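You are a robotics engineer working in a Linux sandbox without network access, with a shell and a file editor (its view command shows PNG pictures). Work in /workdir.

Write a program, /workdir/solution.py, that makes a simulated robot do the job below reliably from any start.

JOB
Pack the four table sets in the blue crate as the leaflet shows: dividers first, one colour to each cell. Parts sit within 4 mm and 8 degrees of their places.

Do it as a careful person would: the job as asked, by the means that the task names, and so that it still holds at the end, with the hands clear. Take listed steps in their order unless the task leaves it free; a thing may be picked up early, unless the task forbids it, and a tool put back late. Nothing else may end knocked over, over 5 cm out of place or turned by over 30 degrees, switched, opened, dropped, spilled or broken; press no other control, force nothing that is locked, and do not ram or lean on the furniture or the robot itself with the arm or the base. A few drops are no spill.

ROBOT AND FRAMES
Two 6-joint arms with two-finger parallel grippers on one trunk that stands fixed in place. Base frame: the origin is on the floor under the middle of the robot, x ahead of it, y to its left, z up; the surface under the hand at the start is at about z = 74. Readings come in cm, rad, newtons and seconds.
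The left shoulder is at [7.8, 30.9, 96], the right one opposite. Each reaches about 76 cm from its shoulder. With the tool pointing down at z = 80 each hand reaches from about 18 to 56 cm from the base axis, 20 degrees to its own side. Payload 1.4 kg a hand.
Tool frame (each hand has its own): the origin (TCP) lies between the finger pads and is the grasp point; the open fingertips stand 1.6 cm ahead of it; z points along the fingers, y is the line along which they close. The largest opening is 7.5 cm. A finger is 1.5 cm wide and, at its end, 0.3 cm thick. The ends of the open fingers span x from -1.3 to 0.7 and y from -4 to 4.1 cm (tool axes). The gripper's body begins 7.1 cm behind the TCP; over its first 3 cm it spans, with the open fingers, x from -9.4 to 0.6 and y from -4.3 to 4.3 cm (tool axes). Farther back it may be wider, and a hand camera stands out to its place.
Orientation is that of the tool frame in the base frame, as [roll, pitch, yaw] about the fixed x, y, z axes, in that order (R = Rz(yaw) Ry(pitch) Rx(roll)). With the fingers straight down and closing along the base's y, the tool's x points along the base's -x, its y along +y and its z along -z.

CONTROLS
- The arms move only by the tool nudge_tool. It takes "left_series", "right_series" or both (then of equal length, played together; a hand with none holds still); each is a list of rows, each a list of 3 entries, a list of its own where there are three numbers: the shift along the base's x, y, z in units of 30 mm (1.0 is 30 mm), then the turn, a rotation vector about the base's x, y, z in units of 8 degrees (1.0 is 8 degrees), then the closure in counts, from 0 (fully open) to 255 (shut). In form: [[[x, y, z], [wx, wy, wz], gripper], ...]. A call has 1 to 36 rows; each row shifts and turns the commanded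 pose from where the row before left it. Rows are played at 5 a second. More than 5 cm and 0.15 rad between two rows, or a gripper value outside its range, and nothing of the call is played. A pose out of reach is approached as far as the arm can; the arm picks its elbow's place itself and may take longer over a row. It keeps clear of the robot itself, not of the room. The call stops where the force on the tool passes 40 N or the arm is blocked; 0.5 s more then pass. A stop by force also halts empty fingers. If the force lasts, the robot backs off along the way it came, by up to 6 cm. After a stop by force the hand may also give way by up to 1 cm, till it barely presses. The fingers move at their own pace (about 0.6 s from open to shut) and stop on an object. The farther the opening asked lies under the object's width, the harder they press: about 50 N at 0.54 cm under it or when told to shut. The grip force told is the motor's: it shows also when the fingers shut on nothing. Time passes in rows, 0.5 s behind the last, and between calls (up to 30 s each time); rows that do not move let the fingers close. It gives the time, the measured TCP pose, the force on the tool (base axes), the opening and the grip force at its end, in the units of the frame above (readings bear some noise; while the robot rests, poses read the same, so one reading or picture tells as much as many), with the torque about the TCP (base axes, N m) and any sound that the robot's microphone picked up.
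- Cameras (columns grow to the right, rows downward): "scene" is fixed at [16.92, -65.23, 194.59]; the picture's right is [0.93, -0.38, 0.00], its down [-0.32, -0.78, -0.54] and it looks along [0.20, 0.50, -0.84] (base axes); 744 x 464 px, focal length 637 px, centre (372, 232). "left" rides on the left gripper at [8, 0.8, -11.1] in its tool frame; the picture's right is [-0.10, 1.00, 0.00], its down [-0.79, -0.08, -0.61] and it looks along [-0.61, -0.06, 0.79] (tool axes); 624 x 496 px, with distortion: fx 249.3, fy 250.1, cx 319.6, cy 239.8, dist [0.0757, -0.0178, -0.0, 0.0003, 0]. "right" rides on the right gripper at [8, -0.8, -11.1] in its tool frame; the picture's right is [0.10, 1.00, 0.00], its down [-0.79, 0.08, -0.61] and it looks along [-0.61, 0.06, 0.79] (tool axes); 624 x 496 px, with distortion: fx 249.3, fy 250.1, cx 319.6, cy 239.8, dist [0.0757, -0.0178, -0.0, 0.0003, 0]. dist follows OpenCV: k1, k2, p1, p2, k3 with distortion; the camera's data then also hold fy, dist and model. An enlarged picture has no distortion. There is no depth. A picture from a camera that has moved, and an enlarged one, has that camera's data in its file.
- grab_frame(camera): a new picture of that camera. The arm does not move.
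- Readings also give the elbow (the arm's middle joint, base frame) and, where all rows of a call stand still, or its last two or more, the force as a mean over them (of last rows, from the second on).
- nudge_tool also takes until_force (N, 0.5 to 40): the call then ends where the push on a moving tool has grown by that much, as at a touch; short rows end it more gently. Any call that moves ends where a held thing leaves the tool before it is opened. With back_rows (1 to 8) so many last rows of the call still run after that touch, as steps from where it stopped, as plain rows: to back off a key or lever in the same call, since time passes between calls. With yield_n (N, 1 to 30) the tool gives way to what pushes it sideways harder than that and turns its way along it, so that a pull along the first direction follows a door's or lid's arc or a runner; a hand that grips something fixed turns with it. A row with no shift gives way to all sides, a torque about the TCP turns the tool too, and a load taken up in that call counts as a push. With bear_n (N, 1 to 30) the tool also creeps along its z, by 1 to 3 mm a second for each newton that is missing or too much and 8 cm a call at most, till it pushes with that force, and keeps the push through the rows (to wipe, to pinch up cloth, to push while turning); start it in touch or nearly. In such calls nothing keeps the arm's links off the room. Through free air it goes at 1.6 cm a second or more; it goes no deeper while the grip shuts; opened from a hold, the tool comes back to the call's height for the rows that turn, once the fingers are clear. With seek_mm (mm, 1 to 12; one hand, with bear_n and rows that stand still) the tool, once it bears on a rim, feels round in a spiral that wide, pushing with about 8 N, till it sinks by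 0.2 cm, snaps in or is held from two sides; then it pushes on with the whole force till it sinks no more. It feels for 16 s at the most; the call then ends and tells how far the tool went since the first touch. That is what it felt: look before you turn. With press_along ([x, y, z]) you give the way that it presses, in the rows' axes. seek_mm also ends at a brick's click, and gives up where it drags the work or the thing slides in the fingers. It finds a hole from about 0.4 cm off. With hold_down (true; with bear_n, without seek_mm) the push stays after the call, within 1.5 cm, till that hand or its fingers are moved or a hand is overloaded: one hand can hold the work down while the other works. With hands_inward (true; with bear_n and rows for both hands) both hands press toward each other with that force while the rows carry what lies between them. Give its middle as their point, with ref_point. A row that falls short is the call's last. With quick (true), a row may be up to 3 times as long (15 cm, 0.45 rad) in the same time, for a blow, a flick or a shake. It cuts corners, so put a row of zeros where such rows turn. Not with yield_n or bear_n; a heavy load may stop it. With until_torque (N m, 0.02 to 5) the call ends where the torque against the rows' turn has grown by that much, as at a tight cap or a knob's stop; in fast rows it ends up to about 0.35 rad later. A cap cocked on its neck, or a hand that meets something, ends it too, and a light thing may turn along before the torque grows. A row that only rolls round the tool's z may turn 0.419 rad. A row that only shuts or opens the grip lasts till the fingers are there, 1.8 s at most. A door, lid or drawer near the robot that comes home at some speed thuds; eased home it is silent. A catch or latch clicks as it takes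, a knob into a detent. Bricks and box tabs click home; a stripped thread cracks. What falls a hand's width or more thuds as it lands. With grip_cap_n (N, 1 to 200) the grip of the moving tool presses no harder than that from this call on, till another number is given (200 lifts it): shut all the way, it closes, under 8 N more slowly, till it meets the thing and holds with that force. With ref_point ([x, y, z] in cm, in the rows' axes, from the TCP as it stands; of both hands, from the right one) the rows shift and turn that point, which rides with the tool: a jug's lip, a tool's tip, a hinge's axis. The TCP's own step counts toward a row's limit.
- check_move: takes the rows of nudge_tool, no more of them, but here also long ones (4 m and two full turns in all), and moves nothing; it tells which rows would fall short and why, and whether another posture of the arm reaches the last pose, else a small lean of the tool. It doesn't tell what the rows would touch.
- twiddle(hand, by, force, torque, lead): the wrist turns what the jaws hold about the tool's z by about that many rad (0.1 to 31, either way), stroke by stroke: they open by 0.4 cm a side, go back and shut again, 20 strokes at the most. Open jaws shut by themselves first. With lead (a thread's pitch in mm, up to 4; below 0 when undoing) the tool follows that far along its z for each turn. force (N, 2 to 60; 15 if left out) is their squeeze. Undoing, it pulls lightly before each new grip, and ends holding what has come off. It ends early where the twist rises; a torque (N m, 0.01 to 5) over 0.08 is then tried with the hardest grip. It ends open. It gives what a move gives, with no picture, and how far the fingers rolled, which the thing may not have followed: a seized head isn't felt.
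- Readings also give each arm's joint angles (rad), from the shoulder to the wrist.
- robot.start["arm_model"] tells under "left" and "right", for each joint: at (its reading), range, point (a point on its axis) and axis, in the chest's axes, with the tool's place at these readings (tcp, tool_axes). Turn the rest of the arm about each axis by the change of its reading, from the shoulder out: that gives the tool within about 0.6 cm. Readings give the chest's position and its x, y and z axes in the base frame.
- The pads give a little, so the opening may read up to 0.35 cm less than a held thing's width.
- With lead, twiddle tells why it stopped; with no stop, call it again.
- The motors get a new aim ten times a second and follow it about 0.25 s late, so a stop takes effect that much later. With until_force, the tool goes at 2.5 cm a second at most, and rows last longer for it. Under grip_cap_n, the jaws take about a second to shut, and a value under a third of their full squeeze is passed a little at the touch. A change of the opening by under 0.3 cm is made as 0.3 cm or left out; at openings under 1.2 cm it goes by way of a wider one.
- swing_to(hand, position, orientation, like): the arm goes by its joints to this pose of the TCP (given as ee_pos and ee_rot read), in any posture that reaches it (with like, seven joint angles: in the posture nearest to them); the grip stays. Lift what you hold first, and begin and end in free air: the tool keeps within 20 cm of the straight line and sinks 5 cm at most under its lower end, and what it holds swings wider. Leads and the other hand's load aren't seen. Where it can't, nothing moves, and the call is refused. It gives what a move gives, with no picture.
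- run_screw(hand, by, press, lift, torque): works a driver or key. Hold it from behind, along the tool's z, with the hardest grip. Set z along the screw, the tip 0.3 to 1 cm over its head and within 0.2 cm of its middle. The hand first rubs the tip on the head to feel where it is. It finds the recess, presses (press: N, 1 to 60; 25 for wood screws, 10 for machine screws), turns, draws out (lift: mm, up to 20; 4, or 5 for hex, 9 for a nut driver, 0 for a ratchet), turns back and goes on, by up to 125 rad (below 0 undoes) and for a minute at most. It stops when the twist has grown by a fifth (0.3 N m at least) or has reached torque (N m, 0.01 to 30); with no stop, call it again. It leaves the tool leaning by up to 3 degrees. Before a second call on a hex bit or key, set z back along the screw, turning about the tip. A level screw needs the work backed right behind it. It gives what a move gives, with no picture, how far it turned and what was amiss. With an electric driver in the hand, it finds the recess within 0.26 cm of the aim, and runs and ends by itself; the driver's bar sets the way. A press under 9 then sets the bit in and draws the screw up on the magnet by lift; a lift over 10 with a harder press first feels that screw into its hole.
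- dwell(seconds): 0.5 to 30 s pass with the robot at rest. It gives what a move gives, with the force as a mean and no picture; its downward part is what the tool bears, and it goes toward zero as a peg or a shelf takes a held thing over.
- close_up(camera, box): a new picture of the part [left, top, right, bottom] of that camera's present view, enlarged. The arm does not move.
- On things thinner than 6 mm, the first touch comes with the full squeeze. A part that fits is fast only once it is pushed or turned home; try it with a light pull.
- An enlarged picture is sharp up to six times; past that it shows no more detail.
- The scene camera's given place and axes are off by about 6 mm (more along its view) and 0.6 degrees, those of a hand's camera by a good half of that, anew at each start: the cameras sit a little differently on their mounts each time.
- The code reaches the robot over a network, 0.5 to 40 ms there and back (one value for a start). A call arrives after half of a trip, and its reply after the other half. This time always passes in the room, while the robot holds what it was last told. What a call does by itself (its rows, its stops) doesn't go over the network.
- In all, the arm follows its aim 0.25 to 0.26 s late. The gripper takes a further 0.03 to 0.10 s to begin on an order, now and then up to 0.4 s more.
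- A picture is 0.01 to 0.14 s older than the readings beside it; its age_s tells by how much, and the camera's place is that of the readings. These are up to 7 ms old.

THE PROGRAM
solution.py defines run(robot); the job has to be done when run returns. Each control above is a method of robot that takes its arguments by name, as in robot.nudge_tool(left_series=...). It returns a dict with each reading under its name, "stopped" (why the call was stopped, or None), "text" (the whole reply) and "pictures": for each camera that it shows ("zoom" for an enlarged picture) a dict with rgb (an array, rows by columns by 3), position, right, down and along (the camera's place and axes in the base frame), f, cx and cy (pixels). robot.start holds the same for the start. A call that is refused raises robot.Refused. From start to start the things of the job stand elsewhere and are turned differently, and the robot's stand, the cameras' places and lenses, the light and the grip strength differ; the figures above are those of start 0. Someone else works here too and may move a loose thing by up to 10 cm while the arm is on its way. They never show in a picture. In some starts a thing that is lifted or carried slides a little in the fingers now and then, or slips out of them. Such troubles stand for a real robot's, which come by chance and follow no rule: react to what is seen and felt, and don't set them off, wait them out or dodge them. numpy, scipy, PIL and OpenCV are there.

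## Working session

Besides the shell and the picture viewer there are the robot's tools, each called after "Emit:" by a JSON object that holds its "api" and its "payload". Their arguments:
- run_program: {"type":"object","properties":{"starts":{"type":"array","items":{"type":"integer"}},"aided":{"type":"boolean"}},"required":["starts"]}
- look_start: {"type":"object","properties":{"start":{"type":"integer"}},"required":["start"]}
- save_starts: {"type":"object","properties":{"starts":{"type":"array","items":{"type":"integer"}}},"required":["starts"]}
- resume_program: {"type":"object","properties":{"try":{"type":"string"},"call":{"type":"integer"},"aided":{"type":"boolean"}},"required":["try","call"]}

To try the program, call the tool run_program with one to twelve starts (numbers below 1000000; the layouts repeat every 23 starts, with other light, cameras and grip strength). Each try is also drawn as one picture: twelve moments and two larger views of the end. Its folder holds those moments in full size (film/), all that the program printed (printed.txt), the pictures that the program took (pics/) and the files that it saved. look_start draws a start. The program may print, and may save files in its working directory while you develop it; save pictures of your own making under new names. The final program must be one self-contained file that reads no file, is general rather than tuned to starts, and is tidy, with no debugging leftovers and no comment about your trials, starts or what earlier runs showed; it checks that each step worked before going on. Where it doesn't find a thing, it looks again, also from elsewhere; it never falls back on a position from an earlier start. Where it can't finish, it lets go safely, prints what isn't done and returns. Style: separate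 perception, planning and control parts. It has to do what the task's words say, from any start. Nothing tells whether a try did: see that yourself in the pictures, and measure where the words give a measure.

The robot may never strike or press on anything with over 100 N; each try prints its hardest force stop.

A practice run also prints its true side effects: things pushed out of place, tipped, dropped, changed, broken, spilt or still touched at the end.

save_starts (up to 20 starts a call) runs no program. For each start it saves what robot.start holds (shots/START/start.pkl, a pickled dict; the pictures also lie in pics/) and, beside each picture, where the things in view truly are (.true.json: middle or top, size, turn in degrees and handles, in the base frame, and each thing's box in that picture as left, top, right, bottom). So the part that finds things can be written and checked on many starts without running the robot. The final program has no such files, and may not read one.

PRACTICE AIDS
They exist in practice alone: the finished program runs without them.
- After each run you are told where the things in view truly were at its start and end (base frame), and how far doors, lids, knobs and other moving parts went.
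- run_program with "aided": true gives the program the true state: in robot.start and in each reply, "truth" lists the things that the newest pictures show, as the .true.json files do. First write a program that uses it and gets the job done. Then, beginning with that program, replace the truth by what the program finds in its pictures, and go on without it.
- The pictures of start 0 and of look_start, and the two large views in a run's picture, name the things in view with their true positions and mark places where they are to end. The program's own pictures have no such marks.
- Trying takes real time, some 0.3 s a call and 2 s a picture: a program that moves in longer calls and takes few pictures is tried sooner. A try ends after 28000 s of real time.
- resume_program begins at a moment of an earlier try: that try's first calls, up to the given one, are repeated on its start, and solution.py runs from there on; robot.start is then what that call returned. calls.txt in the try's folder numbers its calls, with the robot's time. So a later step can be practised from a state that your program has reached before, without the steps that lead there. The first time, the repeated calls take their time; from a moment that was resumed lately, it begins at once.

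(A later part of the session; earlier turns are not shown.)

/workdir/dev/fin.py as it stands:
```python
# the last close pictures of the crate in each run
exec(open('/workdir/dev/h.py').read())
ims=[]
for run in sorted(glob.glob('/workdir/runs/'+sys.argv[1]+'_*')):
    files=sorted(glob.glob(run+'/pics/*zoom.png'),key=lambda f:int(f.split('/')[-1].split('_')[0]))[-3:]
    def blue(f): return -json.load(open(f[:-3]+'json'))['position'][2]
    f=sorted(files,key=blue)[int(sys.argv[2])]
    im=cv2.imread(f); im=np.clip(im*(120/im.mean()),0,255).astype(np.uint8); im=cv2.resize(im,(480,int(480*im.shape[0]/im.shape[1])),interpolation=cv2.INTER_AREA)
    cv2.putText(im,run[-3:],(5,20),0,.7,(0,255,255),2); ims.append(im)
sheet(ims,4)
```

Emit:
{"api": "run_program", "payload": {"starts": [364,367,368,370,373,375,377,380,382,384,387,389]}}

```text
start 364: the program ran to its end; ended at 1133 s after 707 calls; force stops 0; side effects: none; picture: runs/043_start364/film.png
truly, at the start (base frame, cm): blue crate middle [44.5, 17.0, 76.3], turned -90.0 degrees; yellow divider middle [56.7, -14.3, 76.5], turned -91.0 degrees; red divider middle [60.0, -14.4, 76.5], turned -91.0 degrees; white side dish middle [34.7, 54.2, 75.6], turned -90.0 degrees; white soup bowl middle [34.9, -4.5, 76.7], turned -91.0 degrees; white tasting cup middle [57.5, 58.5, 77.2], turned -90.0 degrees; white soup spoon middle [33.1, -26.8, 80.7], turned -91.0 degrees; green side dish middle [34.7, 40.7, 75.6], turned -90.0 degrees; green soup bowl middle [34.7, -16.3, 76.7], turned -91.0 degrees; green tasting cup middle [57.5, 50.7, 77.2], turned -90.0 degrees; green soup spoon middle [38.7, -26.9, 80.7], turned -91.0 degrees; white side dish middle [47.2, 54.2, 75.6], turned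 -90.0 degrees; white soup bowl middle [46.9, -16.5, 76.7], turned -91.0 degrees; white tasting cup middle [57.5, 35.1, 77.2], turned -90.0 degrees; white soup spoon middle [44.3, -26.9, 80.7], turned -91.0 degrees; green side dish middle [47.2, 40.7, 75.6], turned -90.0 degrees
truly, at the end (base frame, cm): blue crate middle [44.5, 17.0, 76.3], turned -90.0 degrees; yellow divider middle [44.5, 17.0, 76.5], turned -90.0 degrees; red divider middle [44.5, 17.0, 76.5], turned 0.0 degrees; white side dish middle [37.8, 23.5, 75.6], turned 180.0 degrees; white soup bowl middle [50.9, 10.3, 77.2], turned 1.0 degrees; white tasting cup middle [50.9, 10.4, 78.5], turned 149.0 degrees; white soup spoon middle [33.2, 28.3, 80.7], turned 46.0 degrees; green side dish middle [38.2, 10.4, 75.6], turned -150.0 degrees; green soup bowl middle [50.9, 23.5, 77.2], turned -94.0 degrees; green tasting cup middle [50.8, 23.6, 78.5], turned -135.0 degrees; green soup spoon middle [33.2, 5.7, 80.7], turned 135.0 degrees; white side dish middle [50.9, 10.5, 75.6], turned -90.0 degrees; white soup bowl middle [37.9, 23.5, 77.2], turned -61.0 degrees; white tasting cup middle [37.9, 23.4, 78.5], turned -90.0 degrees; white soup spoon middle [55.8, 5.7, 80.7], turned -135.0 degrees; green side dish middle [51.0, 23.5, 75.6], turned -89.0 degrees
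Setback: the green dish is not where it was.
All parts are packed.

start 367: the program ran to its end; ended at 1152 s after 721 calls; force stops 0; side effects: none; picture: runs/043_start367/film.png
truly, at the start (base frame, cm): blue crate middle [44.5, 22.0, 76.3], turned -90.0 degrees; yellow divider middle [56.5, -9.0, 76.5], turned -90.0 degrees; red divider middle [59.8, -9.0, 76.5], turned -90.0 degrees; white side dish middle [34.7, 59.2, 75.6], turned -90.0 degrees; white soup bowl middle [34.5, 0.5, 76.7], turned -90.0 degrees; white tasting cup middle [57.5, 63.5, 77.2], turned -90.0 degrees; white soup spoon middle [33.0, -21.8, 80.7], turned -90.0 degrees; green side dish middle [34.7, 45.7, 75.6], turned -90.0 degrees; green soup bowl middle [34.5, -11.3, 76.7], turned -90.0 degrees; green tasting cup middle [57.5, 55.7, 77.2], turned -90.0 degrees; green soup spoon middle [38.6, -21.8, 80.7], turned -90.0 degrees; white side dish middle [47.2, 59.2, 75.6], turned -90.0 degrees; white soup bowl middle [46.7, -11.3, 76.7], turned -90.0 degrees; white tasting cup middle [57.5, 40.1, 77.2], turned -90.0 degrees; white soup spoon middle [44.2, -21.8, 80.7], turned -90.0 degrees; green side dish middle [47.2, 45.7, 75.6], turned -90.0 degrees
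truly, at the end (base frame, cm): blue crate middle [44.5, 22.0, 76.3], turned -90.0 degrees; yellow divider middle [44.5, 22.0, 76.5], turned -90.0 degrees; red divider middle [44.4, 22.0, 76.5], turned 0.0 degrees; white side dish middle [38.0, 28.4, 75.6], turned -162.0 degrees; white soup bowl middle [50.8, 15.6, 77.2], turned -32.0 degrees; white tasting cup middle [38.1, 28.4, 78.5], turned -101.0 degrees; white soup spoon middle [33.1, 33.4, 80.7], turned 44.0 degrees; green side dish middle [38.1, 15.8, 75.6], turned -75.0 degrees; green soup bowl middle [37.9, 15.7, 77.2], turned -54.0 degrees; green tasting cup middle [50.7, 28.5, 78.5], turned -104.0 degrees; green soup spoon middle [55.8, 33.4, 80.7], turned -44.0 degrees; white side dish middle [51.0, 15.5, 75.6], turned -90.0 degrees; white soup bowl middle [38.1, 28.5, 77.2], turned -128.0 degrees; white tasting cup middle [50.8, 15.6, 78.5], turned -119.0 degrees; white soup spoon middle [55.9, 10.6, 80.7], turned -135.0 degrees; green side dish middle [50.8, 28.5, 75.6], turned -73.0 degrees
All parts are packed.

start 368: the program ran to its end; ended at 1010 s after 625 calls; force stops 0; side effects: none; picture: runs/043_start368/film.png
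truly, at the start (base frame, cm): blue crate middle [44.5, 12.0, 76.3], turned -90.0 degrees; yellow divider middle [56.5, -19.0, 76.5], turned -90.0 degrees; red divider middle [59.8, -19.0, 76.5], turned -90.0 degrees; white side dish middle [33.9, 49.4, 75.6], turned -91.0 degrees; white soup bowl middle [34.5, -9.5, 76.7], turned -90.0 degrees; white tasting cup middle [56.8, 53.4, 77.2], turned -91.0 degrees; white soup spoon middle [33.0, -31.8, 80.7], turned -90.0 degrees; green side dish middle [33.7, 35.9, 75.6], turned -91.0 degrees; green soup bowl middle [34.5, -21.3, 76.7], turned -90.0 degrees; green tasting cup middle [56.7, 45.6, 77.2], turned -91.0 degrees; green soup spoon middle [38.6, -31.8, 80.7], turned -90.0 degrees; white side dish middle [46.4, 49.2, 75.6], turned -91.0 degrees; white soup bowl middle [46.7, -21.3, 76.7], turned -90.0 degrees; white tasting cup middle [56.5, 30.0, 77.2], turned -91.0 degrees; white soup spoon middle [44.2, -31.8, 80.7], turned -90.0 degrees; green side dish middle [46.1, 33.5, 75.6], turned 90.0 degrees
truly, at the end (base frame, cm): blue crate middle [44.5, 12.0, 76.3], turned -90.0 degrees; yellow divider middle [44.5, 12.0, 76.5], turned -90.0 degrees; red divider middle [44.5, 12.0, 76.5], turned -180.0 degrees; white side dish middle [50.9, 5.7, 75.6], turned -77.0 degrees; white soup bowl middle [38.1, 18.5, 77.2], turned -95.0 degrees; white tasting cup middle [38.0, 18.5, 78.5], turned 178.0 degrees; white soup spoon middle [33.1, 23.3, 80.7], turned 45.0 degrees; green side dish middle [38.1, 5.5, 75.6], turned -136.0 degrees; green soup bowl middle [37.8, 5.4, 77.2], turned -5.0 degrees; green tasting cup middle [37.9, 5.5, 78.5], turned -46.0 degrees; green soup spoon middle [55.8, 23.3, 80.7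], turned -43.0 degrees; white side dish middle [38.0, 18.4, 75.6], turned -169.0 degrees; white soup bowl middle [51.0, 5.6, 77.2], turned 10.0 degrees; white tasting cup middle [51.0, 5.6, 78.5], turned -150.0 degrees; white soup spoon middle [55.8, 0.7, 80.7], turned -135.0 degrees; green side dish middle [50.9, 18.5, 75.6], turned 120.0 degrees
All parts are packed.

start 370: the program ran to its end; ended at 1186 s after 721 calls; force stops 0; side effects: none; picture: runs/043_start370/film.png
truly, at the start (base frame, cm): blue crate middle [51.2, 6.9, 76.3], turned -90.0 degrees; yellow divider middle [60.9, -25.5, 76.5], turned -91.0 degrees; red divider middle [64.2, -25.5, 76.5], turned -91.0 degrees; white side dish middle [39.7, 44.2, 75.6], turned -90.0 degrees; white soup bowl middle [39.0, -15.8, 76.7], turned -91.0 degrees; white tasting cup middle [62.5, 48.5, 77.2], turned -90.0 degrees; white soup spoon middle [37.3, -38.0, 80.7], turned -91.0 degrees; green side dish middle [39.7, 30.7, 75.6], turned -90.0 degrees; green soup bowl middle [38.9, -27.6, 76.7], turned -91.0 degrees; green tasting cup middle [62.5, 40.7, 77.2], turned -90.0 degrees; green soup spoon middle [42.9, -38.1, 80.7], turned -91.0 degrees; white side dish middle [52.2, 44.2, 75.6], turned -90.0 degrees; white soup bowl middle [51.1, -27.7, 76.7], turned -91.0 degrees; white tasting cup middle [62.5, 25.1, 77.2], turned -90.0 degrees; white soup spoon middle [48.5, -38.1, 80.7], turned -91.0 degrees; green side dish middle [52.1, 28.1, 75.6], turned 179.0 degrees
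truly, at the end (base frame, cm): blue crate middle [51.2, 6.9, 76.3], turned -90.0 degrees; yellow divider middle [51.3, 6.9, 76.5], turned -90.0 degrees; red divider middle [51.3, 6.9, 76.5], turned 180.0 degrees; white side dish middle [44.7, 13.6, 75.6], turned -92.0 degrees; white soup bowl middle [57.5, 0.4, 77.2], turned 26.0 degrees; white tasting cup middle [57.5, 0.5, 78.5], turned -132.0 degrees; white soup spoon middle [62.5, -4.5, 80.7], turned -136.0 degrees; green side dish middle [44.7, 0.5, 75.6], turned -80.0 degrees; green soup bowl middle [44.6, 0.4, 77.2], turned -34.0 degrees; green tasting cup middle [44.5, 0.4, 78.5], turned -90.0 degrees; green soup spoon middle [39.8, -4.4, 80.7], turned 135.0 degrees; white side dish middle [57.6, 0.2, 75.6], turned -59.0 degrees; white soup bowl middle [44.7, 13.6, 77.2], turned 26.0 degrees; white tasting cup middle [44.6, 13.6, 78.5], turned -165.0 degrees; white soup spoon middle [39.9, 18.3, 80.7], turned 45.0 degrees; green side dish middle [57.7, 13.3, 75.6], turned -170.0 degrees
All parts are packed.

start 373: the program ran to its end; ended at 1144 s after 713 calls; force stops 0; side effects: none; picture: runs/043_start373/film.png
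truly, at the start (base frame, cm): blue crate middle [49.5, 22.0, 76.3], turned -90.0 degrees; yellow divider middle [60.8, -10.1, 76.5], turned -91.0 degrees; red divider middle [64.1, -10.1, 76.5], turned -91.0 degrees; white side dish middle [39.7, 59.2, 75.6], turned -90.0 degrees; white soup bowl middle [39.0, -0.1, 76.7], turned -91.0 degrees; white tasting cup middle [62.5, 63.5, 77.2], turned -90.0 degrees; white soup spoon middle [37.0, -22.4, 80.7], turned -91.0 degrees; green side dish middle [39.7, 45.7, 75.6], turned -90.0 degrees; green soup bowl middle [38.7, -11.9, 76.7], turned -91.0 degrees; green tasting cup middle [62.5, 55.7, 77.2], turned -90.0 degrees; green soup spoon middle [42.6, -22.5, 80.7], turned -91.0 degrees; white side dish middle [52.2, 59.2, 75.6], turned -90.0 degrees; white soup bowl middle [50.9, -12.2, 76.7], turned -91.0 degrees; white tasting cup middle [62.5, 40.1, 77.2], turned -90.0 degrees; white soup spoon middle [48.2, -22.6, 80.7], turned -91.0 degrees; green side dish middle [52.2, 45.7, 75.6], turned -90.0 degrees
truly, at the end (base frame, cm): blue crate middle [49.5, 22.0, 76.3], turned -90.0 degrees; yellow divider middle [49.5, 22.0, 76.5], turned -90.0 degrees; red divider middle [49.4, 22.0, 76.5], turned 0.0 degrees; white side dish middle [56.0, 15.6, 75.6], turned -90.0 degrees; white soup bowl middle [56.1, 15.5, 77.2], turned -63.0 degrees; white tasting cup middle [43.0, 28.6, 78.5], turned 135.0 degrees; white soup spoon middle [38.1, 33.3, 80.7], turned 45.0 degrees; green side dish middle [43.0, 15.7, 75.6], turned -77.0 degrees; green soup bowl middle [55.9, 28.6, 77.2], turned -63.0 degrees; green tasting cup middle [42.9, 15.5, 78.5], turned -89.0 degrees; green soup spoon middle [60.7, 33.4, 80.7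], turned -45.0 degrees; white side dish middle [42.9, 28.6, 75.6], turned -90.0 degrees; white soup bowl middle [43.0, 28.6, 77.2], turned -50.0 degrees; white tasting cup middle [56.0, 15.6, 78.5], turned -149.0 degrees; white soup spoon middle [60.9, 10.7, 80.7], turned -137.0 degrees; green side dish middle [55.8, 28.6, 75.6], turned -75.0 degrees
Setback: the white dish is not where it was.
All parts are packed.

start 375: the program ran to its end; ended at 1299 s after 820 calls; force stops 0; side effects: none; picture: runs/043_start375/film.png
truly, at the start (base frame, cm): blue crate middle [49.5, 27.0, 76.3], turned -90.0 degrees; yellow divider middle [61.6, -3.9, 76.5], turned -91.0 degrees; red divider middle [64.9, -3.9, 76.5], turned -91.0 degrees; white side dish middle [39.7, 64.2, 75.6], turned -90.0 degrees; white soup bowl middle [39.6, 5.8, 76.7], turned -91.0 degrees; white tasting cup middle [62.5, 68.5, 77.2], turned -90.0 degrees; white soup spoon middle [38.0, -16.4, 80.7], turned -91.0 degrees; green side dish middle [39.7, 50.7, 75.6], turned -90.0 degrees; green soup bowl middle [39.5, -6.0, 76.7], turned -91.0 degrees; green tasting cup middle [62.5, 60.7, 77.2], turned -90.0 degrees; green soup spoon middle [43.6, -16.5, 80.7], turned -91.0 degrees; white side dish middle [52.2, 64.2, 75.6], turned -90.0 degrees; white soup bowl middle [51.7, -6.1, 76.7], turned -91.0 degrees; white tasting cup middle [62.5, 45.1, 77.2], turned -90.0 degrees; white soup spoon middle [49.2, -16.5, 80.7], turned -91.0 degrees; green side dish middle [52.2, 50.7, 75.6], turned -90.0 degrees
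truly, at the end (base frame, cm): blue crate middle [49.5, 27.0, 76.3], turned -90.0 degrees; yellow divider middle [49.5, 27.0, 76.5], turned -90.0 degrees; red divider middle [49.5, 27.0, 76.5], turned 0.0 degrees; white side dish middle [56.0, 20.5, 75.6], turned -163.0 degrees; white soup bowl middle [43.2, 33.5, 77.2], turned -94.0 degrees; white tasting cup middle [43.1, 33.7, 78.5], turned -166.0 degrees; white soup spoon middle [38.2, 38.3, 80.7], turned 46.0 degrees; green side dish middle [43.0, 20.5, 75.6], turned -74.0 degrees; green soup bowl middle [56.0, 33.5, 77.2], turned -63.0 degrees; green tasting cup middle [55.9, 33.6, 78.5], turned -165.0 degrees; green soup spoon middle [38.2, 15.7, 80.7], turned 134.0 degrees; white side dish middle [43.1, 33.4, 75.6], turned -99.0 degrees; white soup bowl middle [56.0, 20.5, 77.2], turned -108.0 degrees; white tasting cup middle [56.1, 20.5, 78.5], turned -104.0 degrees; white soup spoon middle [60.9, 15.7, 80.7], turned -134.0 degrees; green side dish middle [55.9, 33.4, 75.6], turned -89.0 degrees
Setback: the green spoon does not go into its pocket.
All parts are packed.

start 377: the program ran to its end; ended at 1007 s after 631 calls; force stops 0; side effects: none; picture: runs/043_start377/film.png
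truly, at the start (base frame, cm): blue crate middle [43.6, 11.9, 76.3], turned -90.0 degrees; yellow divider middle [54.7, -19.4, 76.5], turned -90.0 degrees; red divider middle [58.0, -19.4, 76.5], turned -90.0 degrees; white side dish middle [34.7, 49.2, 75.6], turned -90.0 degrees; white soup bowl middle [32.6, -10.0, 76.7], turned -90.0 degrees; white tasting cup middle [57.5, 53.5, 77.2], turned -90.0 degrees; white soup spoon middle [31.3, -32.3, 80.7], turned -90.0 degrees; green side dish middle [32.5, 32.9, 75.6], turned -6.0 degrees; green soup bowl middle [32.7, -21.8, 76.7], turned -90.0 degrees; green tasting cup middle [57.5, 45.7, 77.2], turned -90.0 degrees; green soup spoon middle [36.9, -32.3, 80.7], turned -90.0 degrees; white side dish middle [47.2, 49.2, 75.6], turned -90.0 degrees; white soup bowl middle [44.9, -21.8, 76.7], turned -90.0 degrees; white tasting cup middle [57.5, 30.1, 77.2], turned -90.0 degrees; white soup spoon middle [42.5, -32.3, 80.7], turned -90.0 degrees; green side dish middle [47.2, 35.7, 75.6], turned -90.0 degrees
truly, at the end (base frame, cm): blue crate middle [43.6, 11.9, 76.3], turned -90.0 degrees; yellow divider middle [43.6, 11.9, 76.5], turned -90.0 degrees; red divider middle [43.5, 11.9, 76.5], turned -180.0 degrees; white side dish middle [50.1, 5.4, 75.6], turned -77.0 degrees; white soup bowl middle [37.0, 18.4, 77.2], turned -91.0 degrees; white tasting cup middle [37.0, 18.7, 78.5], turned -134.0 degrees; white soup spoon middle [32.2, 23.2, 80.7], turned 45.0 degrees; green side dish middle [49.9, 18.3, 75.6], turned 56.0 degrees; green soup bowl middle [37.0, 5.5, 77.2], turned -17.0 degrees; green tasting cup middle [37.1, 5.5, 78.5], turned -90.0 degrees; green soup spoon middle [54.8, 23.2, 80.7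], turned -44.0 degrees; white side dish middle [37.1, 18.3, 75.6], turned -173.0 degrees; white soup bowl middle [50.0, 5.4, 77.2], turned 10.0 degrees; white tasting cup middle [50.0, 5.3, 78.5], turned -60.0 degrees; green side dish middle [36.9, 5.5, 75.6], turned -150.0 degrees; green soup bowl middle [49.9, 18.5, 77.2], turned -106.0 degrees
Setback: the right hand has met something.
Setback: the white bowl is not where it was.
All parts are packed.

start 380: the program ran to its end; ended at 935 s after 599 calls; force stops 0; side effects: none; picture: runs/043_start380/film.png
truly, at the start (base frame, cm): blue crate middle [44.5, 17.0, 76.3], turned -90.0 degrees; yellow divider middle [57.1, -14.8, 76.5], turned -92.0 degrees; red divider middle [60.4, -14.9, 76.5], turned -92.0 degrees; white side dish middle [33.3, 54.0, 75.6], turned -89.0 degrees; white soup bowl middle [35.4, -4.4, 76.7], turned -92.0 degrees; white tasting cup middle [56.1, 58.6, 77.2], turned -89.0 degrees; white soup spoon middle [33.1, -26.7, 80.7], turned -92.0 degrees; green side dish middle [31.6, 40.1, 75.6], turned -35.0 degrees; green soup bowl middle [35.0, -16.2, 76.7], turned -92.0 degrees; green tasting cup middle [56.2, 50.8, 77.2], turned -89.0 degrees; green soup spoon middle [38.7, -26.9, 80.7], turned -92.0 degrees; white side dish middle [45.8, 54.1, 75.6], turned -89.0 degrees; white soup bowl middle [47.2, -16.7, 76.7], turned -92.0 degrees; white tasting cup middle [56.4, 35.2, 77.2], turned -89.0 degrees; white soup spoon middle [44.3, -27.1, 80.7], turned -92.0 degrees; green side dish middle [46.0, 40.6, 75.6], turned -89.0 degrees
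truly, at the end (base frame, cm): blue crate middle [44.5, 17.0, 76.3], turned -90.0 degrees; yellow divider middle [44.5, 17.0, 76.5], turned -90.0 degrees; red divider middle [44.5, 17.0, 76.5], turned 180.0 degrees; white side dish middle [37.9, 23.5, 75.6], turned 180.0 degrees; white soup bowl middle [51.1, 10.4, 77.2], turned -67.0 degrees; white tasting cup middle [51.1, 10.5, 78.5], turned -180.0 degrees; white soup spoon middle [33.1, 28.3, 80.7], turned 46.0 degrees; green side dish middle [50.8, 23.4, 75.6], turned -2.0 degrees; green soup bowl middle [51.0, 23.4, 77.2], turned -64.0 degrees; green tasting cup middle [51.0, 23.3, 78.5], turned -58.0 degrees; green soup spoon middle [33.2, 5.8, 80.7], turned 133.0 degrees; white side dish middle [51.2, 10.4, 75.6], turned -89.0 degrees; white soup bowl middle [38.0, 23.6, 77.2], turned -91.0 degrees; white tasting cup middle [38.1, 23.5, 78.5], turned -164.0 degrees; white soup spoon middle [55.9, 5.6, 80.7], turned -135.0 degrees; green side dish middle [37.9, 10.6, 75.6], turned -75.0 degrees
All parts are packed.

start 382: the program ran to its end; ended at 986 s after 621 calls; force stops 0; side effects: none; picture: runs/043_start382/film.png
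truly, at the start (base frame, cm): blue crate middle [49.5, 12.0, 76.3], turned -90.0 degrees; yellow divider middle [61.5, -19.0, 76.5], turned -90.0 degrees; red divider middle [64.8, -19.0, 76.5], turned -90.0 degrees; white side dish middle [39.7, 49.2, 75.6], turned -90.0 degrees; white soup bowl middle [39.5, -9.5, 76.7], turned -90.0 degrees; white tasting cup middle [62.5, 53.5, 77.2], turned -90.0 degrees; white soup spoon middle [38.0, -31.8, 80.7], turned -90.0 degrees; green side dish middle [39.7, 35.7, 75.6], turned -90.0 degrees; green soup bowl middle [39.5, -21.3, 76.7], turned -90.0 degrees; green tasting cup middle [62.5, 45.7, 77.2], turned -90.0 degrees; green soup spoon middle [43.6, -31.8, 80.7], turned -90.0 degrees; white side dish middle [52.2, 49.2, 75.6], turned -90.0 degrees; white soup bowl middle [51.7, -21.3, 76.7], turned -90.0 degrees; white tasting cup middle [62.5, 30.1, 77.2], turned -90.0 degrees; white soup spoon middle [49.2, -31.8, 80.7], turned -90.0 degrees; green side dish middle [52.2, 35.7, 75.6], turned -90.0 degrees
truly, at the end (base frame, cm): blue crate middle [49.5, 12.0, 76.3], turned -90.0 degrees; yellow divider middle [49.5, 12.0, 76.5], turned -90.0 degrees; red divider middle [49.5, 12.0, 76.5], turned 180.0 degrees; white side dish middle [56.0, 5.6, 75.6], turned -78.0 degrees; white soup bowl middle [43.1, 18.6, 77.2], turned -94.0 degrees; white tasting cup middle [43.1, 18.4, 78.5], turned -75.0 degrees; white soup spoon middle [38.2, 23.3, 80.7], turned 42.0 degrees; green side dish middle [43.1, 5.5, 75.6], turned -76.0 degrees; green soup bowl middle [43.1, 5.7, 77.2], turned -3.0 degrees; green tasting cup middle [55.9, 18.6, 78.5], turned -134.0 degrees; green soup spoon middle [38.2, 0.6, 80.7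], turned 134.0 degrees; white side dish middle [43.1, 18.5, 75.6], turned -180.0 degrees; white soup bowl middle [55.9, 5.6, 77.2], turned 16.0 degrees; white tasting cup middle [56.1, 5.5, 78.5], turned -119.0 degrees; white soup spoon middle [60.8, 0.7, 80.7], turned -136.0 degrees; green side dish middle [56.0, 18.4, 75.6], turned -90.0 degrees
All parts are packed.

start 384: the program ran to its end; ended at 1223 s after 748 calls; force stops 0; side effects: none; picture: runs/043_start384/film.png
truly, at the start (base frame, cm): blue crate middle [54.4, 26.9, 76.3], turned -90.0 degrees; yellow divider middle [60.3, -5.0, 76.5], turned -91.0 degrees; red divider middle [63.6, -5.1, 76.5], turned -91.0 degrees; white side dish middle [39.7, 64.2, 75.6], turned -90.0 degrees; white soup bowl middle [38.4, 4.6, 76.7], turned -91.0 degrees; white tasting cup middle [62.5, 68.5, 77.2], turned -90.0 degrees; white soup spoon middle [36.7, -17.6, 80.7], turned -91.0 degrees; green side dish middle [39.7, 50.7, 75.6], turned -90.0 degrees; green soup bowl middle [38.3, -7.2, 76.7], turned -91.0 degrees; green tasting cup middle [62.5, 60.7, 77.2], turned -90.0 degrees; green soup spoon middle [42.3, -17.7, 80.7], turned -91.0 degrees; white side dish middle [52.2, 64.2, 75.6], turned -90.0 degrees; white soup bowl middle [50.5, -7.3, 76.7], turned -91.0 degrees; white tasting cup middle [62.5, 45.1, 77.2], turned -90.0 degrees; white soup spoon middle [47.9, -17.7, 80.7], turned -91.0 degrees; green side dish middle [52.2, 50.7, 75.6], turned -90.0 degrees
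truly, at the end (base frame, cm): blue crate middle [54.4, 26.9, 76.3], turned -90.0 degrees; yellow divider middle [54.4, 26.9, 76.5], turned -90.0 degrees; red divider middle [54.4, 26.9, 76.5], turned 0.0 degrees; white side dish middle [60.9, 20.5, 75.6], turned -91.0 degrees; white soup bowl middle [61.0, 20.6, 77.2], turned -34.0 degrees; white tasting cup middle [48.0, 33.4, 78.5], turned -60.0 degrees; white soup spoon middle [43.1, 38.1, 80.7], turned 46.0 degrees; green side dish middle [47.9, 20.4, 75.6], turned -89.0 degrees; green soup bowl middle [47.8, 20.5, 77.2], turned -94.0 degrees; green tasting cup middle [47.8, 20.5, 78.5], turned -150.0 degrees; green soup spoon middle [65.7, 38.1, 80.7], turned -43.0 degrees; white side dish middle [47.9, 33.2, 75.6], turned -61.0 degrees; white soup bowl middle [48.0, 33.2, 77.2], turned -43.0 degrees; white tasting cup middle [60.8, 20.5, 78.5], turned -120.0 degrees; white soup spoon middle [65.7, 15.6, 80.7], turned -134.0 degrees; green side dish middle [60.8, 33.3, 75.6], turned -74.0 degrees
All parts are packed.

start 387: the program ran to its end; ended at 1020 s after 649 calls; force stops 0; side effects: none; picture: runs/043_start387/film.png
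truly, at the start (base frame, cm): blue crate middle [44.5, 17.0, 76.3], turned -90.0 degrees; yellow divider middle [56.7, -14.3, 76.5], turned -91.0 degrees; red divider middle [60.0, -14.4, 76.5], turned -91.0 degrees; white side dish middle [34.7, 54.2, 75.6], turned -90.0 degrees; white soup bowl middle [34.9, -4.5, 76.7], turned -91.0 degrees; white tasting cup middle [57.5, 58.5, 77.2], turned -90.0 degrees; white soup spoon middle [33.1, -26.8, 80.7], turned -91.0 degrees; green side dish middle [34.7, 40.7, 75.6], turned -90.0 degrees; green soup bowl middle [34.7, -16.3, 76.7], turned -91.0 degrees; green tasting cup middle [57.5, 50.7, 77.2], turned -90.0 degrees; green soup spoon middle [38.7, -26.9, 80.7], turned -91.0 degrees; white side dish middle [47.2, 54.2, 75.6], turned -90.0 degrees; white soup bowl middle [46.9, -16.5, 76.7], turned -91.0 degrees; white tasting cup middle [57.5, 35.1, 77.2], turned -90.0 degrees; white soup spoon middle [44.3, -26.9, 80.7], turned -91.0 degrees; green side dish middle [47.2, 40.7, 75.6], turned -90.0 degrees
truly, at the end (base frame, cm): blue crate middle [44.5, 17.0, 76.3], turned -90.0 degrees; yellow divider middle [44.5, 17.0, 76.5], turned -90.0 degrees; red divider middle [44.5, 17.0, 76.5], turned 0.0 degrees; white side dish middle [51.0, 10.6, 75.6], turned 179.0 degrees; white soup bowl middle [38.2, 23.5, 77.2], turned -93.0 degrees; white tasting cup middle [38.0, 23.4, 78.5], turned -90.0 degrees; white soup spoon middle [55.8, 5.6, 80.7], turned -135.0 degrees; green side dish middle [50.9, 23.4, 75.6], turned -59.0 degrees; green soup bowl middle [51.0, 23.4, 77.2], turned -95.0 degrees; green tasting cup middle [38.0, 10.6, 78.5], turned 179.0 degrees; green soup spoon middle [33.2, 5.7, 80.7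], turned 135.0 degrees; white side dish middle [38.1, 23.5, 75.6], turned -180.0 degrees; white soup bowl middle [51.0, 10.6, 77.2], turned -136.0 degrees; white tasting cup middle [51.0, 10.6, 78.5], turned -165.0 degrees; white soup spoon middle [33.2, 28.3, 80.7], turned 45.0 degrees; green side dish middle [38.0, 10.4, 75.6], turned -150.0 degrees
All parts are packed.

start 389: the program ran to its end; ended at 1055 s after 652 calls; force stops 0; side effects: none; picture: runs/043_start389/film.png
truly, at the start (base frame, cm): blue crate middle [44.5, 27.0, 76.3], turned -90.0 degrees; yellow divider middle [55.2, -5.1, 76.5], turned -91.0 degrees; red divider middle [58.5, -5.2, 76.5], turned -91.0 degrees; white side dish middle [34.7, 64.2, 75.6], turned -90.0 degrees; white soup bowl middle [33.4, 4.8, 76.7], turned -91.0 degrees; white tasting cup middle [57.5, 68.5, 77.2], turned -90.0 degrees; white soup spoon middle [31.5, -17.4, 80.7], turned -91.0 degrees; green side dish middle [34.7, 50.7, 75.6], turned -90.0 degrees; green soup bowl middle [33.1, -7.0, 76.7], turned -91.0 degrees; green tasting cup middle [57.5, 60.7, 77.2], turned -90.0 degrees; green soup spoon middle [37.1, -17.5, 80.7], turned -91.0 degrees; white side dish middle [47.2, 64.2, 75.6], turned -90.0 degrees; white soup bowl middle [45.3, -7.2, 76.7], turned -91.0 degrees; white tasting cup middle [57.5, 45.1, 77.2], turned -90.0 degrees; white soup spoon middle [42.7, -17.6, 80.7], turned -91.0 degrees; green side dish middle [47.2, 50.7, 75.6], turned -90.0 degrees
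truly, at the end (base frame, cm): blue crate middle [44.5, 27.0, 76.3], turned -90.0 degrees; yellow divider middle [44.5, 27.0, 76.5], turned -90.0 degrees; red divider middle [44.4, 27.0, 76.5], turned 0.0 degrees; white side dish middle [50.9, 20.6, 75.6], turned -107.0 degrees; white soup bowl middle [38.0, 33.6, 77.2], turned -97.0 degrees; white tasting cup middle [37.9, 33.5, 78.5], turned -75.0 degrees; white soup spoon middle [33.1, 38.4, 80.7], turned 45.0 degrees; green side dish middle [38.0, 20.5, 75.6], turned -74.0 degrees; green soup bowl middle [50.9, 33.6, 77.2], turned -64.0 degrees; green tasting cup middle [50.8, 33.7, 78.5], turned -150.0 degrees; green soup spoon middle [55.8, 38.3, 80.7], turned -43.0 degrees; white side dish middle [38.0, 33.5, 75.6], turned -91.0 degrees; white soup bowl middle [51.0, 20.8, 77.2], turned -63.0 degrees; white tasting cup middle [50.9, 20.6, 78.5], turned 180.0 degrees; white soup spoon middle [55.8, 15.6, 80.7], turned -136.0 degrees; green side dish middle [50.9, 33.5, 75.6], turned -90.0 degrees
All parts are packed.
```

```bash
cd /workdir && cp solution.py final_v16.py && python3 dev/fin.py 043 0; ls dev; ls runs/043_start377; grep -n dwell runs/043_start377/calls.txt | head
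```

```text
T11.npy
V.pkl
a.png
an.py
around.py
b.png
build.sh
cal.pkl
cal.py
cal2.py
dv.sh
e.py
e1.py
ev.sh
fin.py
fit_106_left.pkl
fit_106_right.pkl
fit_123_left.pkl
fit_123_right.pkl
fit_145_left.pkl
fit_145_right.pkl
fit_149_left.pkl
fit_149_right.pkl
fit_156_left.pkl
fit_156_right.pkl
fit_159_left.pkl
fit_159_right.pkl
fit_47_left.pkl
fit_47_right.pkl
fit_54_left.pkl
fit_54_right.pkl
fit_56_left.pkl
fit_56_right.pkl
fit_62_left.pkl
fit_62_right.pkl
fit_66_left.pkl
fit_66_right.pkl
fit_73_left.pkl
fit_73_right.pkl
fit_83_left.pkl
fit_83_right.pkl
fit_96_left.pkl
fit_96_right.pkl
fr.py
fr2.py
geo.py
geo2.py
geo3.py
geo4.py
geo5.py
h.py
k0.py
leaf.py
leaflet.png
lg.sh
lib0.py
lifts.py
lint.py
o1.txt
o2.txt
rep.py
rp.py
sh.py
sheet.py
sheet0.png
sheet1.png
sight_021_start54.pkl
sight_022_start56.pkl
sight_022_start66.pkl
sight_022_start73.pkl
sight_022_start83.pkl
sight_023_start47.pkl
sight_023_start62.pkl
sight_023_start96.pkl
sight_024_start106.pkl
sight_024_start123.pkl
sight_025_start145.pkl
sight_025_start149.pkl
sight_025_start156.pkl
sight_025_start159.pkl
slides.py
spoons.pkl
t1.py
t10.py
t11.py
t12.py
t13.py
t14.py
t15.py
t16.py
t17.py
t18.py
t19.py
t2.py
t20.py
t21.py
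t22.py
t23.py
t24.pkl
t24.py
t25.py
t26.py
t27.py
t28.py
t29.py
t3.py
t30.py
t31.py
t32.py
t33.py
t34.py
t35.py
t36.py
t37.py
t38.py
t39.py
t4.py
t40.py
t41.py
t42.py
t43.py
t44.py
t45.py
t46.py
t47.py
t48.py
t49.py
t5.py
t50.py
t51.py
t52.py
t53.py
t54.py
t55.py
t56.py
t57.py
t58.npy
t58.py
t58b.py
t59.py
t6.py
t60.py
t61.py
t62.py
t63.py
t64.py
t65.py
t66.py
t67.py
t68.py
t69.py
t7.py
t70.py
t71.py
t72.py
t73.py
t74.py
t75.py
t76.py
t77.py
t78.py
t79.pkl
t79.py
t8.py
t80.py
t81.py
t82.py
t83.py
t84.py
t85.py
t86.py
t87.py
t88.py
t89.py
t9.py
t90.py
tile.py
unw.py
vis0.py
vs1.pkl
vs2.pkl
x1.py
x10.py
x2.py
x3.py
x4.py
x5.py
x6.py
x7.py
x8.py
x9.py
calls.txt
film
film.png
pics
printed.txt
solution.py
234:234 357.9 s dwell
300:300 471.4 s dwell
```

View /workdir/dev/a.png

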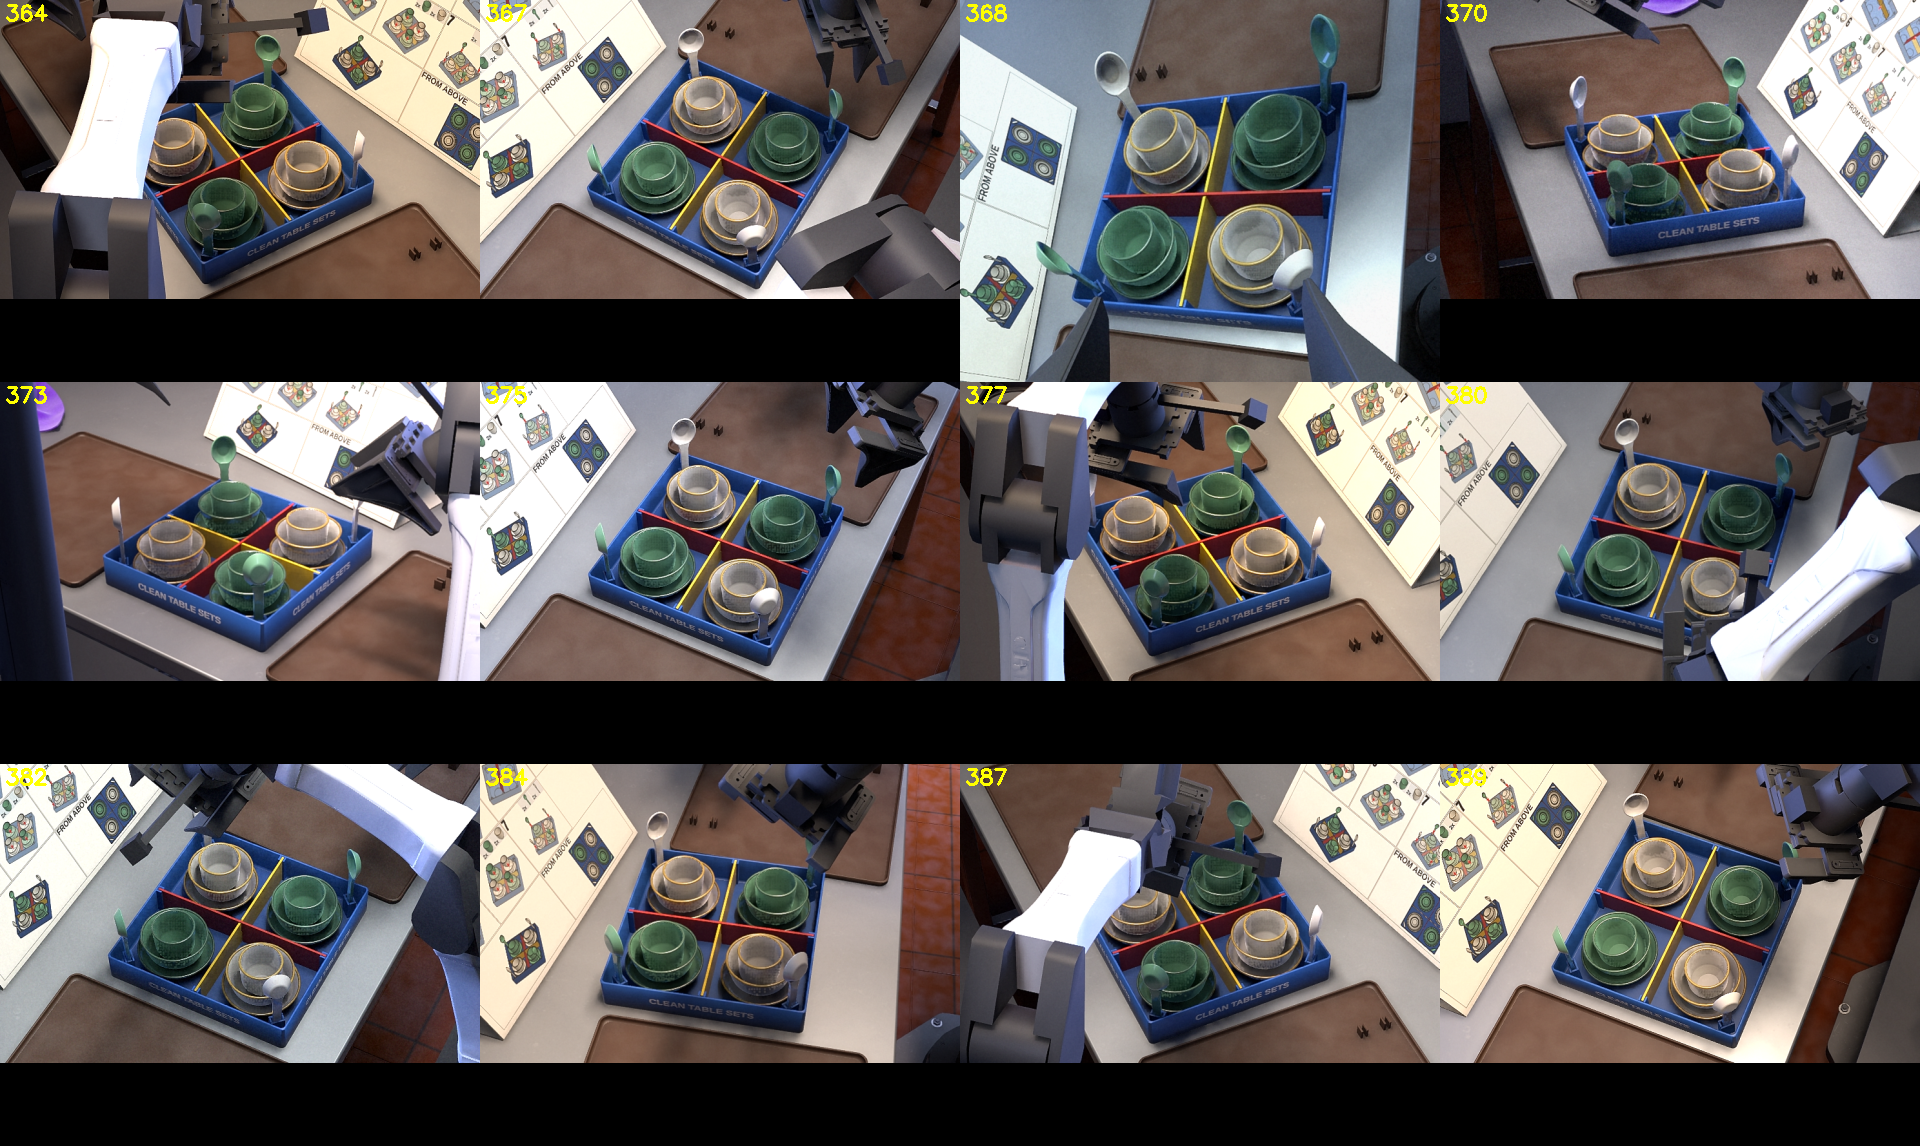

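```bash
cd /workdir && cat dev/fin.py; cat dev/around.py; sed -n 222,240p runs/043_start377/calls.txt
```

```text
# the last close pictures of the crate in each run
exec(open('/workdir/dev/h.py').read())
ims=[]
for run in sorted(glob.glob('/workdir/runs/'+sys.argv[1]+'_*')):
    files=sorted(glob.glob(run+'/pics/*zoom.png'),key=lambda f:int(f.split('/')[-1].split('_')[0]))[-3:]
    def blue(f): return -json.load(open(f[:-3]+'json'))['position'][2]
    f=sorted(files,key=blue)[int(sys.argv[2])]
    im=cv2.imread(f); im=np.clip(im*(120/im.mean()),0,255).astype(np.uint8); im=cv2.resize(im,(480,int(480*im.shape[0]/im.shape[1])),interpolation=cv2.INTER_AREA)
    cv2.putText(im,run[-3:],(5,20),0,.7,(0,255,255),2); ims.append(im)
sheet(ims,4)
# pictures round given calls: run:call:before:after ...
exec(open('/workdir/dev/h.py').read())
ims=[]
for a in sys.argv[2:]:
    run,n,b,c=a.split(':'); n,b,c=int(n),int(b),int(c); run='/workdir/runs/'+run
    calls=[int(l.split()[0]) for l in open(run+'/calls.txt') if 'close_up' in l]
    files=sorted(glob.glob(run+'/pics/*zoom.png'),key=lambda f:int(f.split('/')[-1].split('_')[0]))
    k=int(np.searchsorted(calls,n))
    for i in range(k-b,k+c):
        im=cv2.imread(files[i]); im=np.clip(im*(110/im.mean()),0,255).astype(np.uint8); im=cv2.resize(im,(310,246),interpolation=cv2.INTER_AREA)
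        cv2.putText(im,run[-3:]+':%d'%calls[i],(5,20),0,.6,(0,255,255),2); ims.append(im)
sheet(ims,int(sys.argv[1]))
222 335.0 s nudge_tool
223 336.3 s nudge_tool
224 339.0 s nudge_tool
225 339.0 s close_up
226 339.0 s close_up
227 346.1 s nudge_tool
228 346.9 s swing_to
229 352.6 s nudge_tool
230 352.6 s close_up
231 355.0 s nudge_tool
232 355.0 s close_up
233 356.4 s nudge_tool
234 357.9 s dwell
235 358.6 s swing_to
236 359.4 s swing_to
237 362.3 s nudge_tool
238 367.7 s nudge_tool
239 368.4 s swing_to
240 373.6 s nudge_tool
```

```bash
cd /workdir && python3 dev/fin.py 043 1 && cp dev/a.png dev/fin043_hand.png && python3 dev/around.py 6 043_start377:234:6:6 043_start377:300:3:3 && cp dev/a.png dev/ar377.png; grep -n "has met something" -B25 -A8 solution.py | head -120
```

```text
2162-    def follow(self, hand, path, stride):
2163-        """Moves along joint readings and waits till the arm rests."""
2164-        drive = self.drives[hand]
2165-        self.play(hand, drive.rows(drive.commands_along(path), stride) + drive.pause(3))
2166-
2167-    def fly(self, hand, path):
2168-        """Moves briskly through free air, where the joints' lag tells their friction."""
2169-        before = hand.reading
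2170-        self.follow(hand, path, 3.6)
2171-        self.expect(hand, path[-1], 2.2)
2172-        self.drives[hand].learn(before)
2173-
2174-    def line(self, hand, *goals, stride=1.5):
2175-        """Moves the tool straight from pose to pose."""
2176-        path = []
2177-        for start, end in zip((hand.pose,) + goals, goals):
2178-            twist = twist_between(start, end)
2179-            count = math.ceil(max(np.linalg.norm(twist[:3]), 20 * np.linalg.norm(twist[3:])) / 0.4 + 1e-9)
2180-            path += [hand.reading_for(start @ from_twist(twist * k / count)) for k in range(1, count + 1)]
2181-        self.follow(hand, path, stride)
2182-
2183-    @staticmethod
2184-    def expect(hand, q, tolerance):
2185-        """Makes sure that nothing has kept the tool from where some joint readings put it."""
2186-        if np.linalg.norm((tool_at(hand.name, q) - tool_at(hand.name, hand.reading))[:3, 3]) > tolerance:
2187:            raise Setback(f'the {hand.name} hand has met something')
2188-
2189-    def withdraw(self, hand, grasp):
2190-        """Draws open fingers off a part."""
2191-        self.line(hand, moved(hand.pose, (grasp.standoff + 0.7) * way_out(hand.pose, grasp)))
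2192-
2193-    def aim(self, hand, points, frame, targets, tolerances):
2194-        """Trims the wrist till the shoulder alone can lower points that ride with the tool onto their targets.
2195-
```

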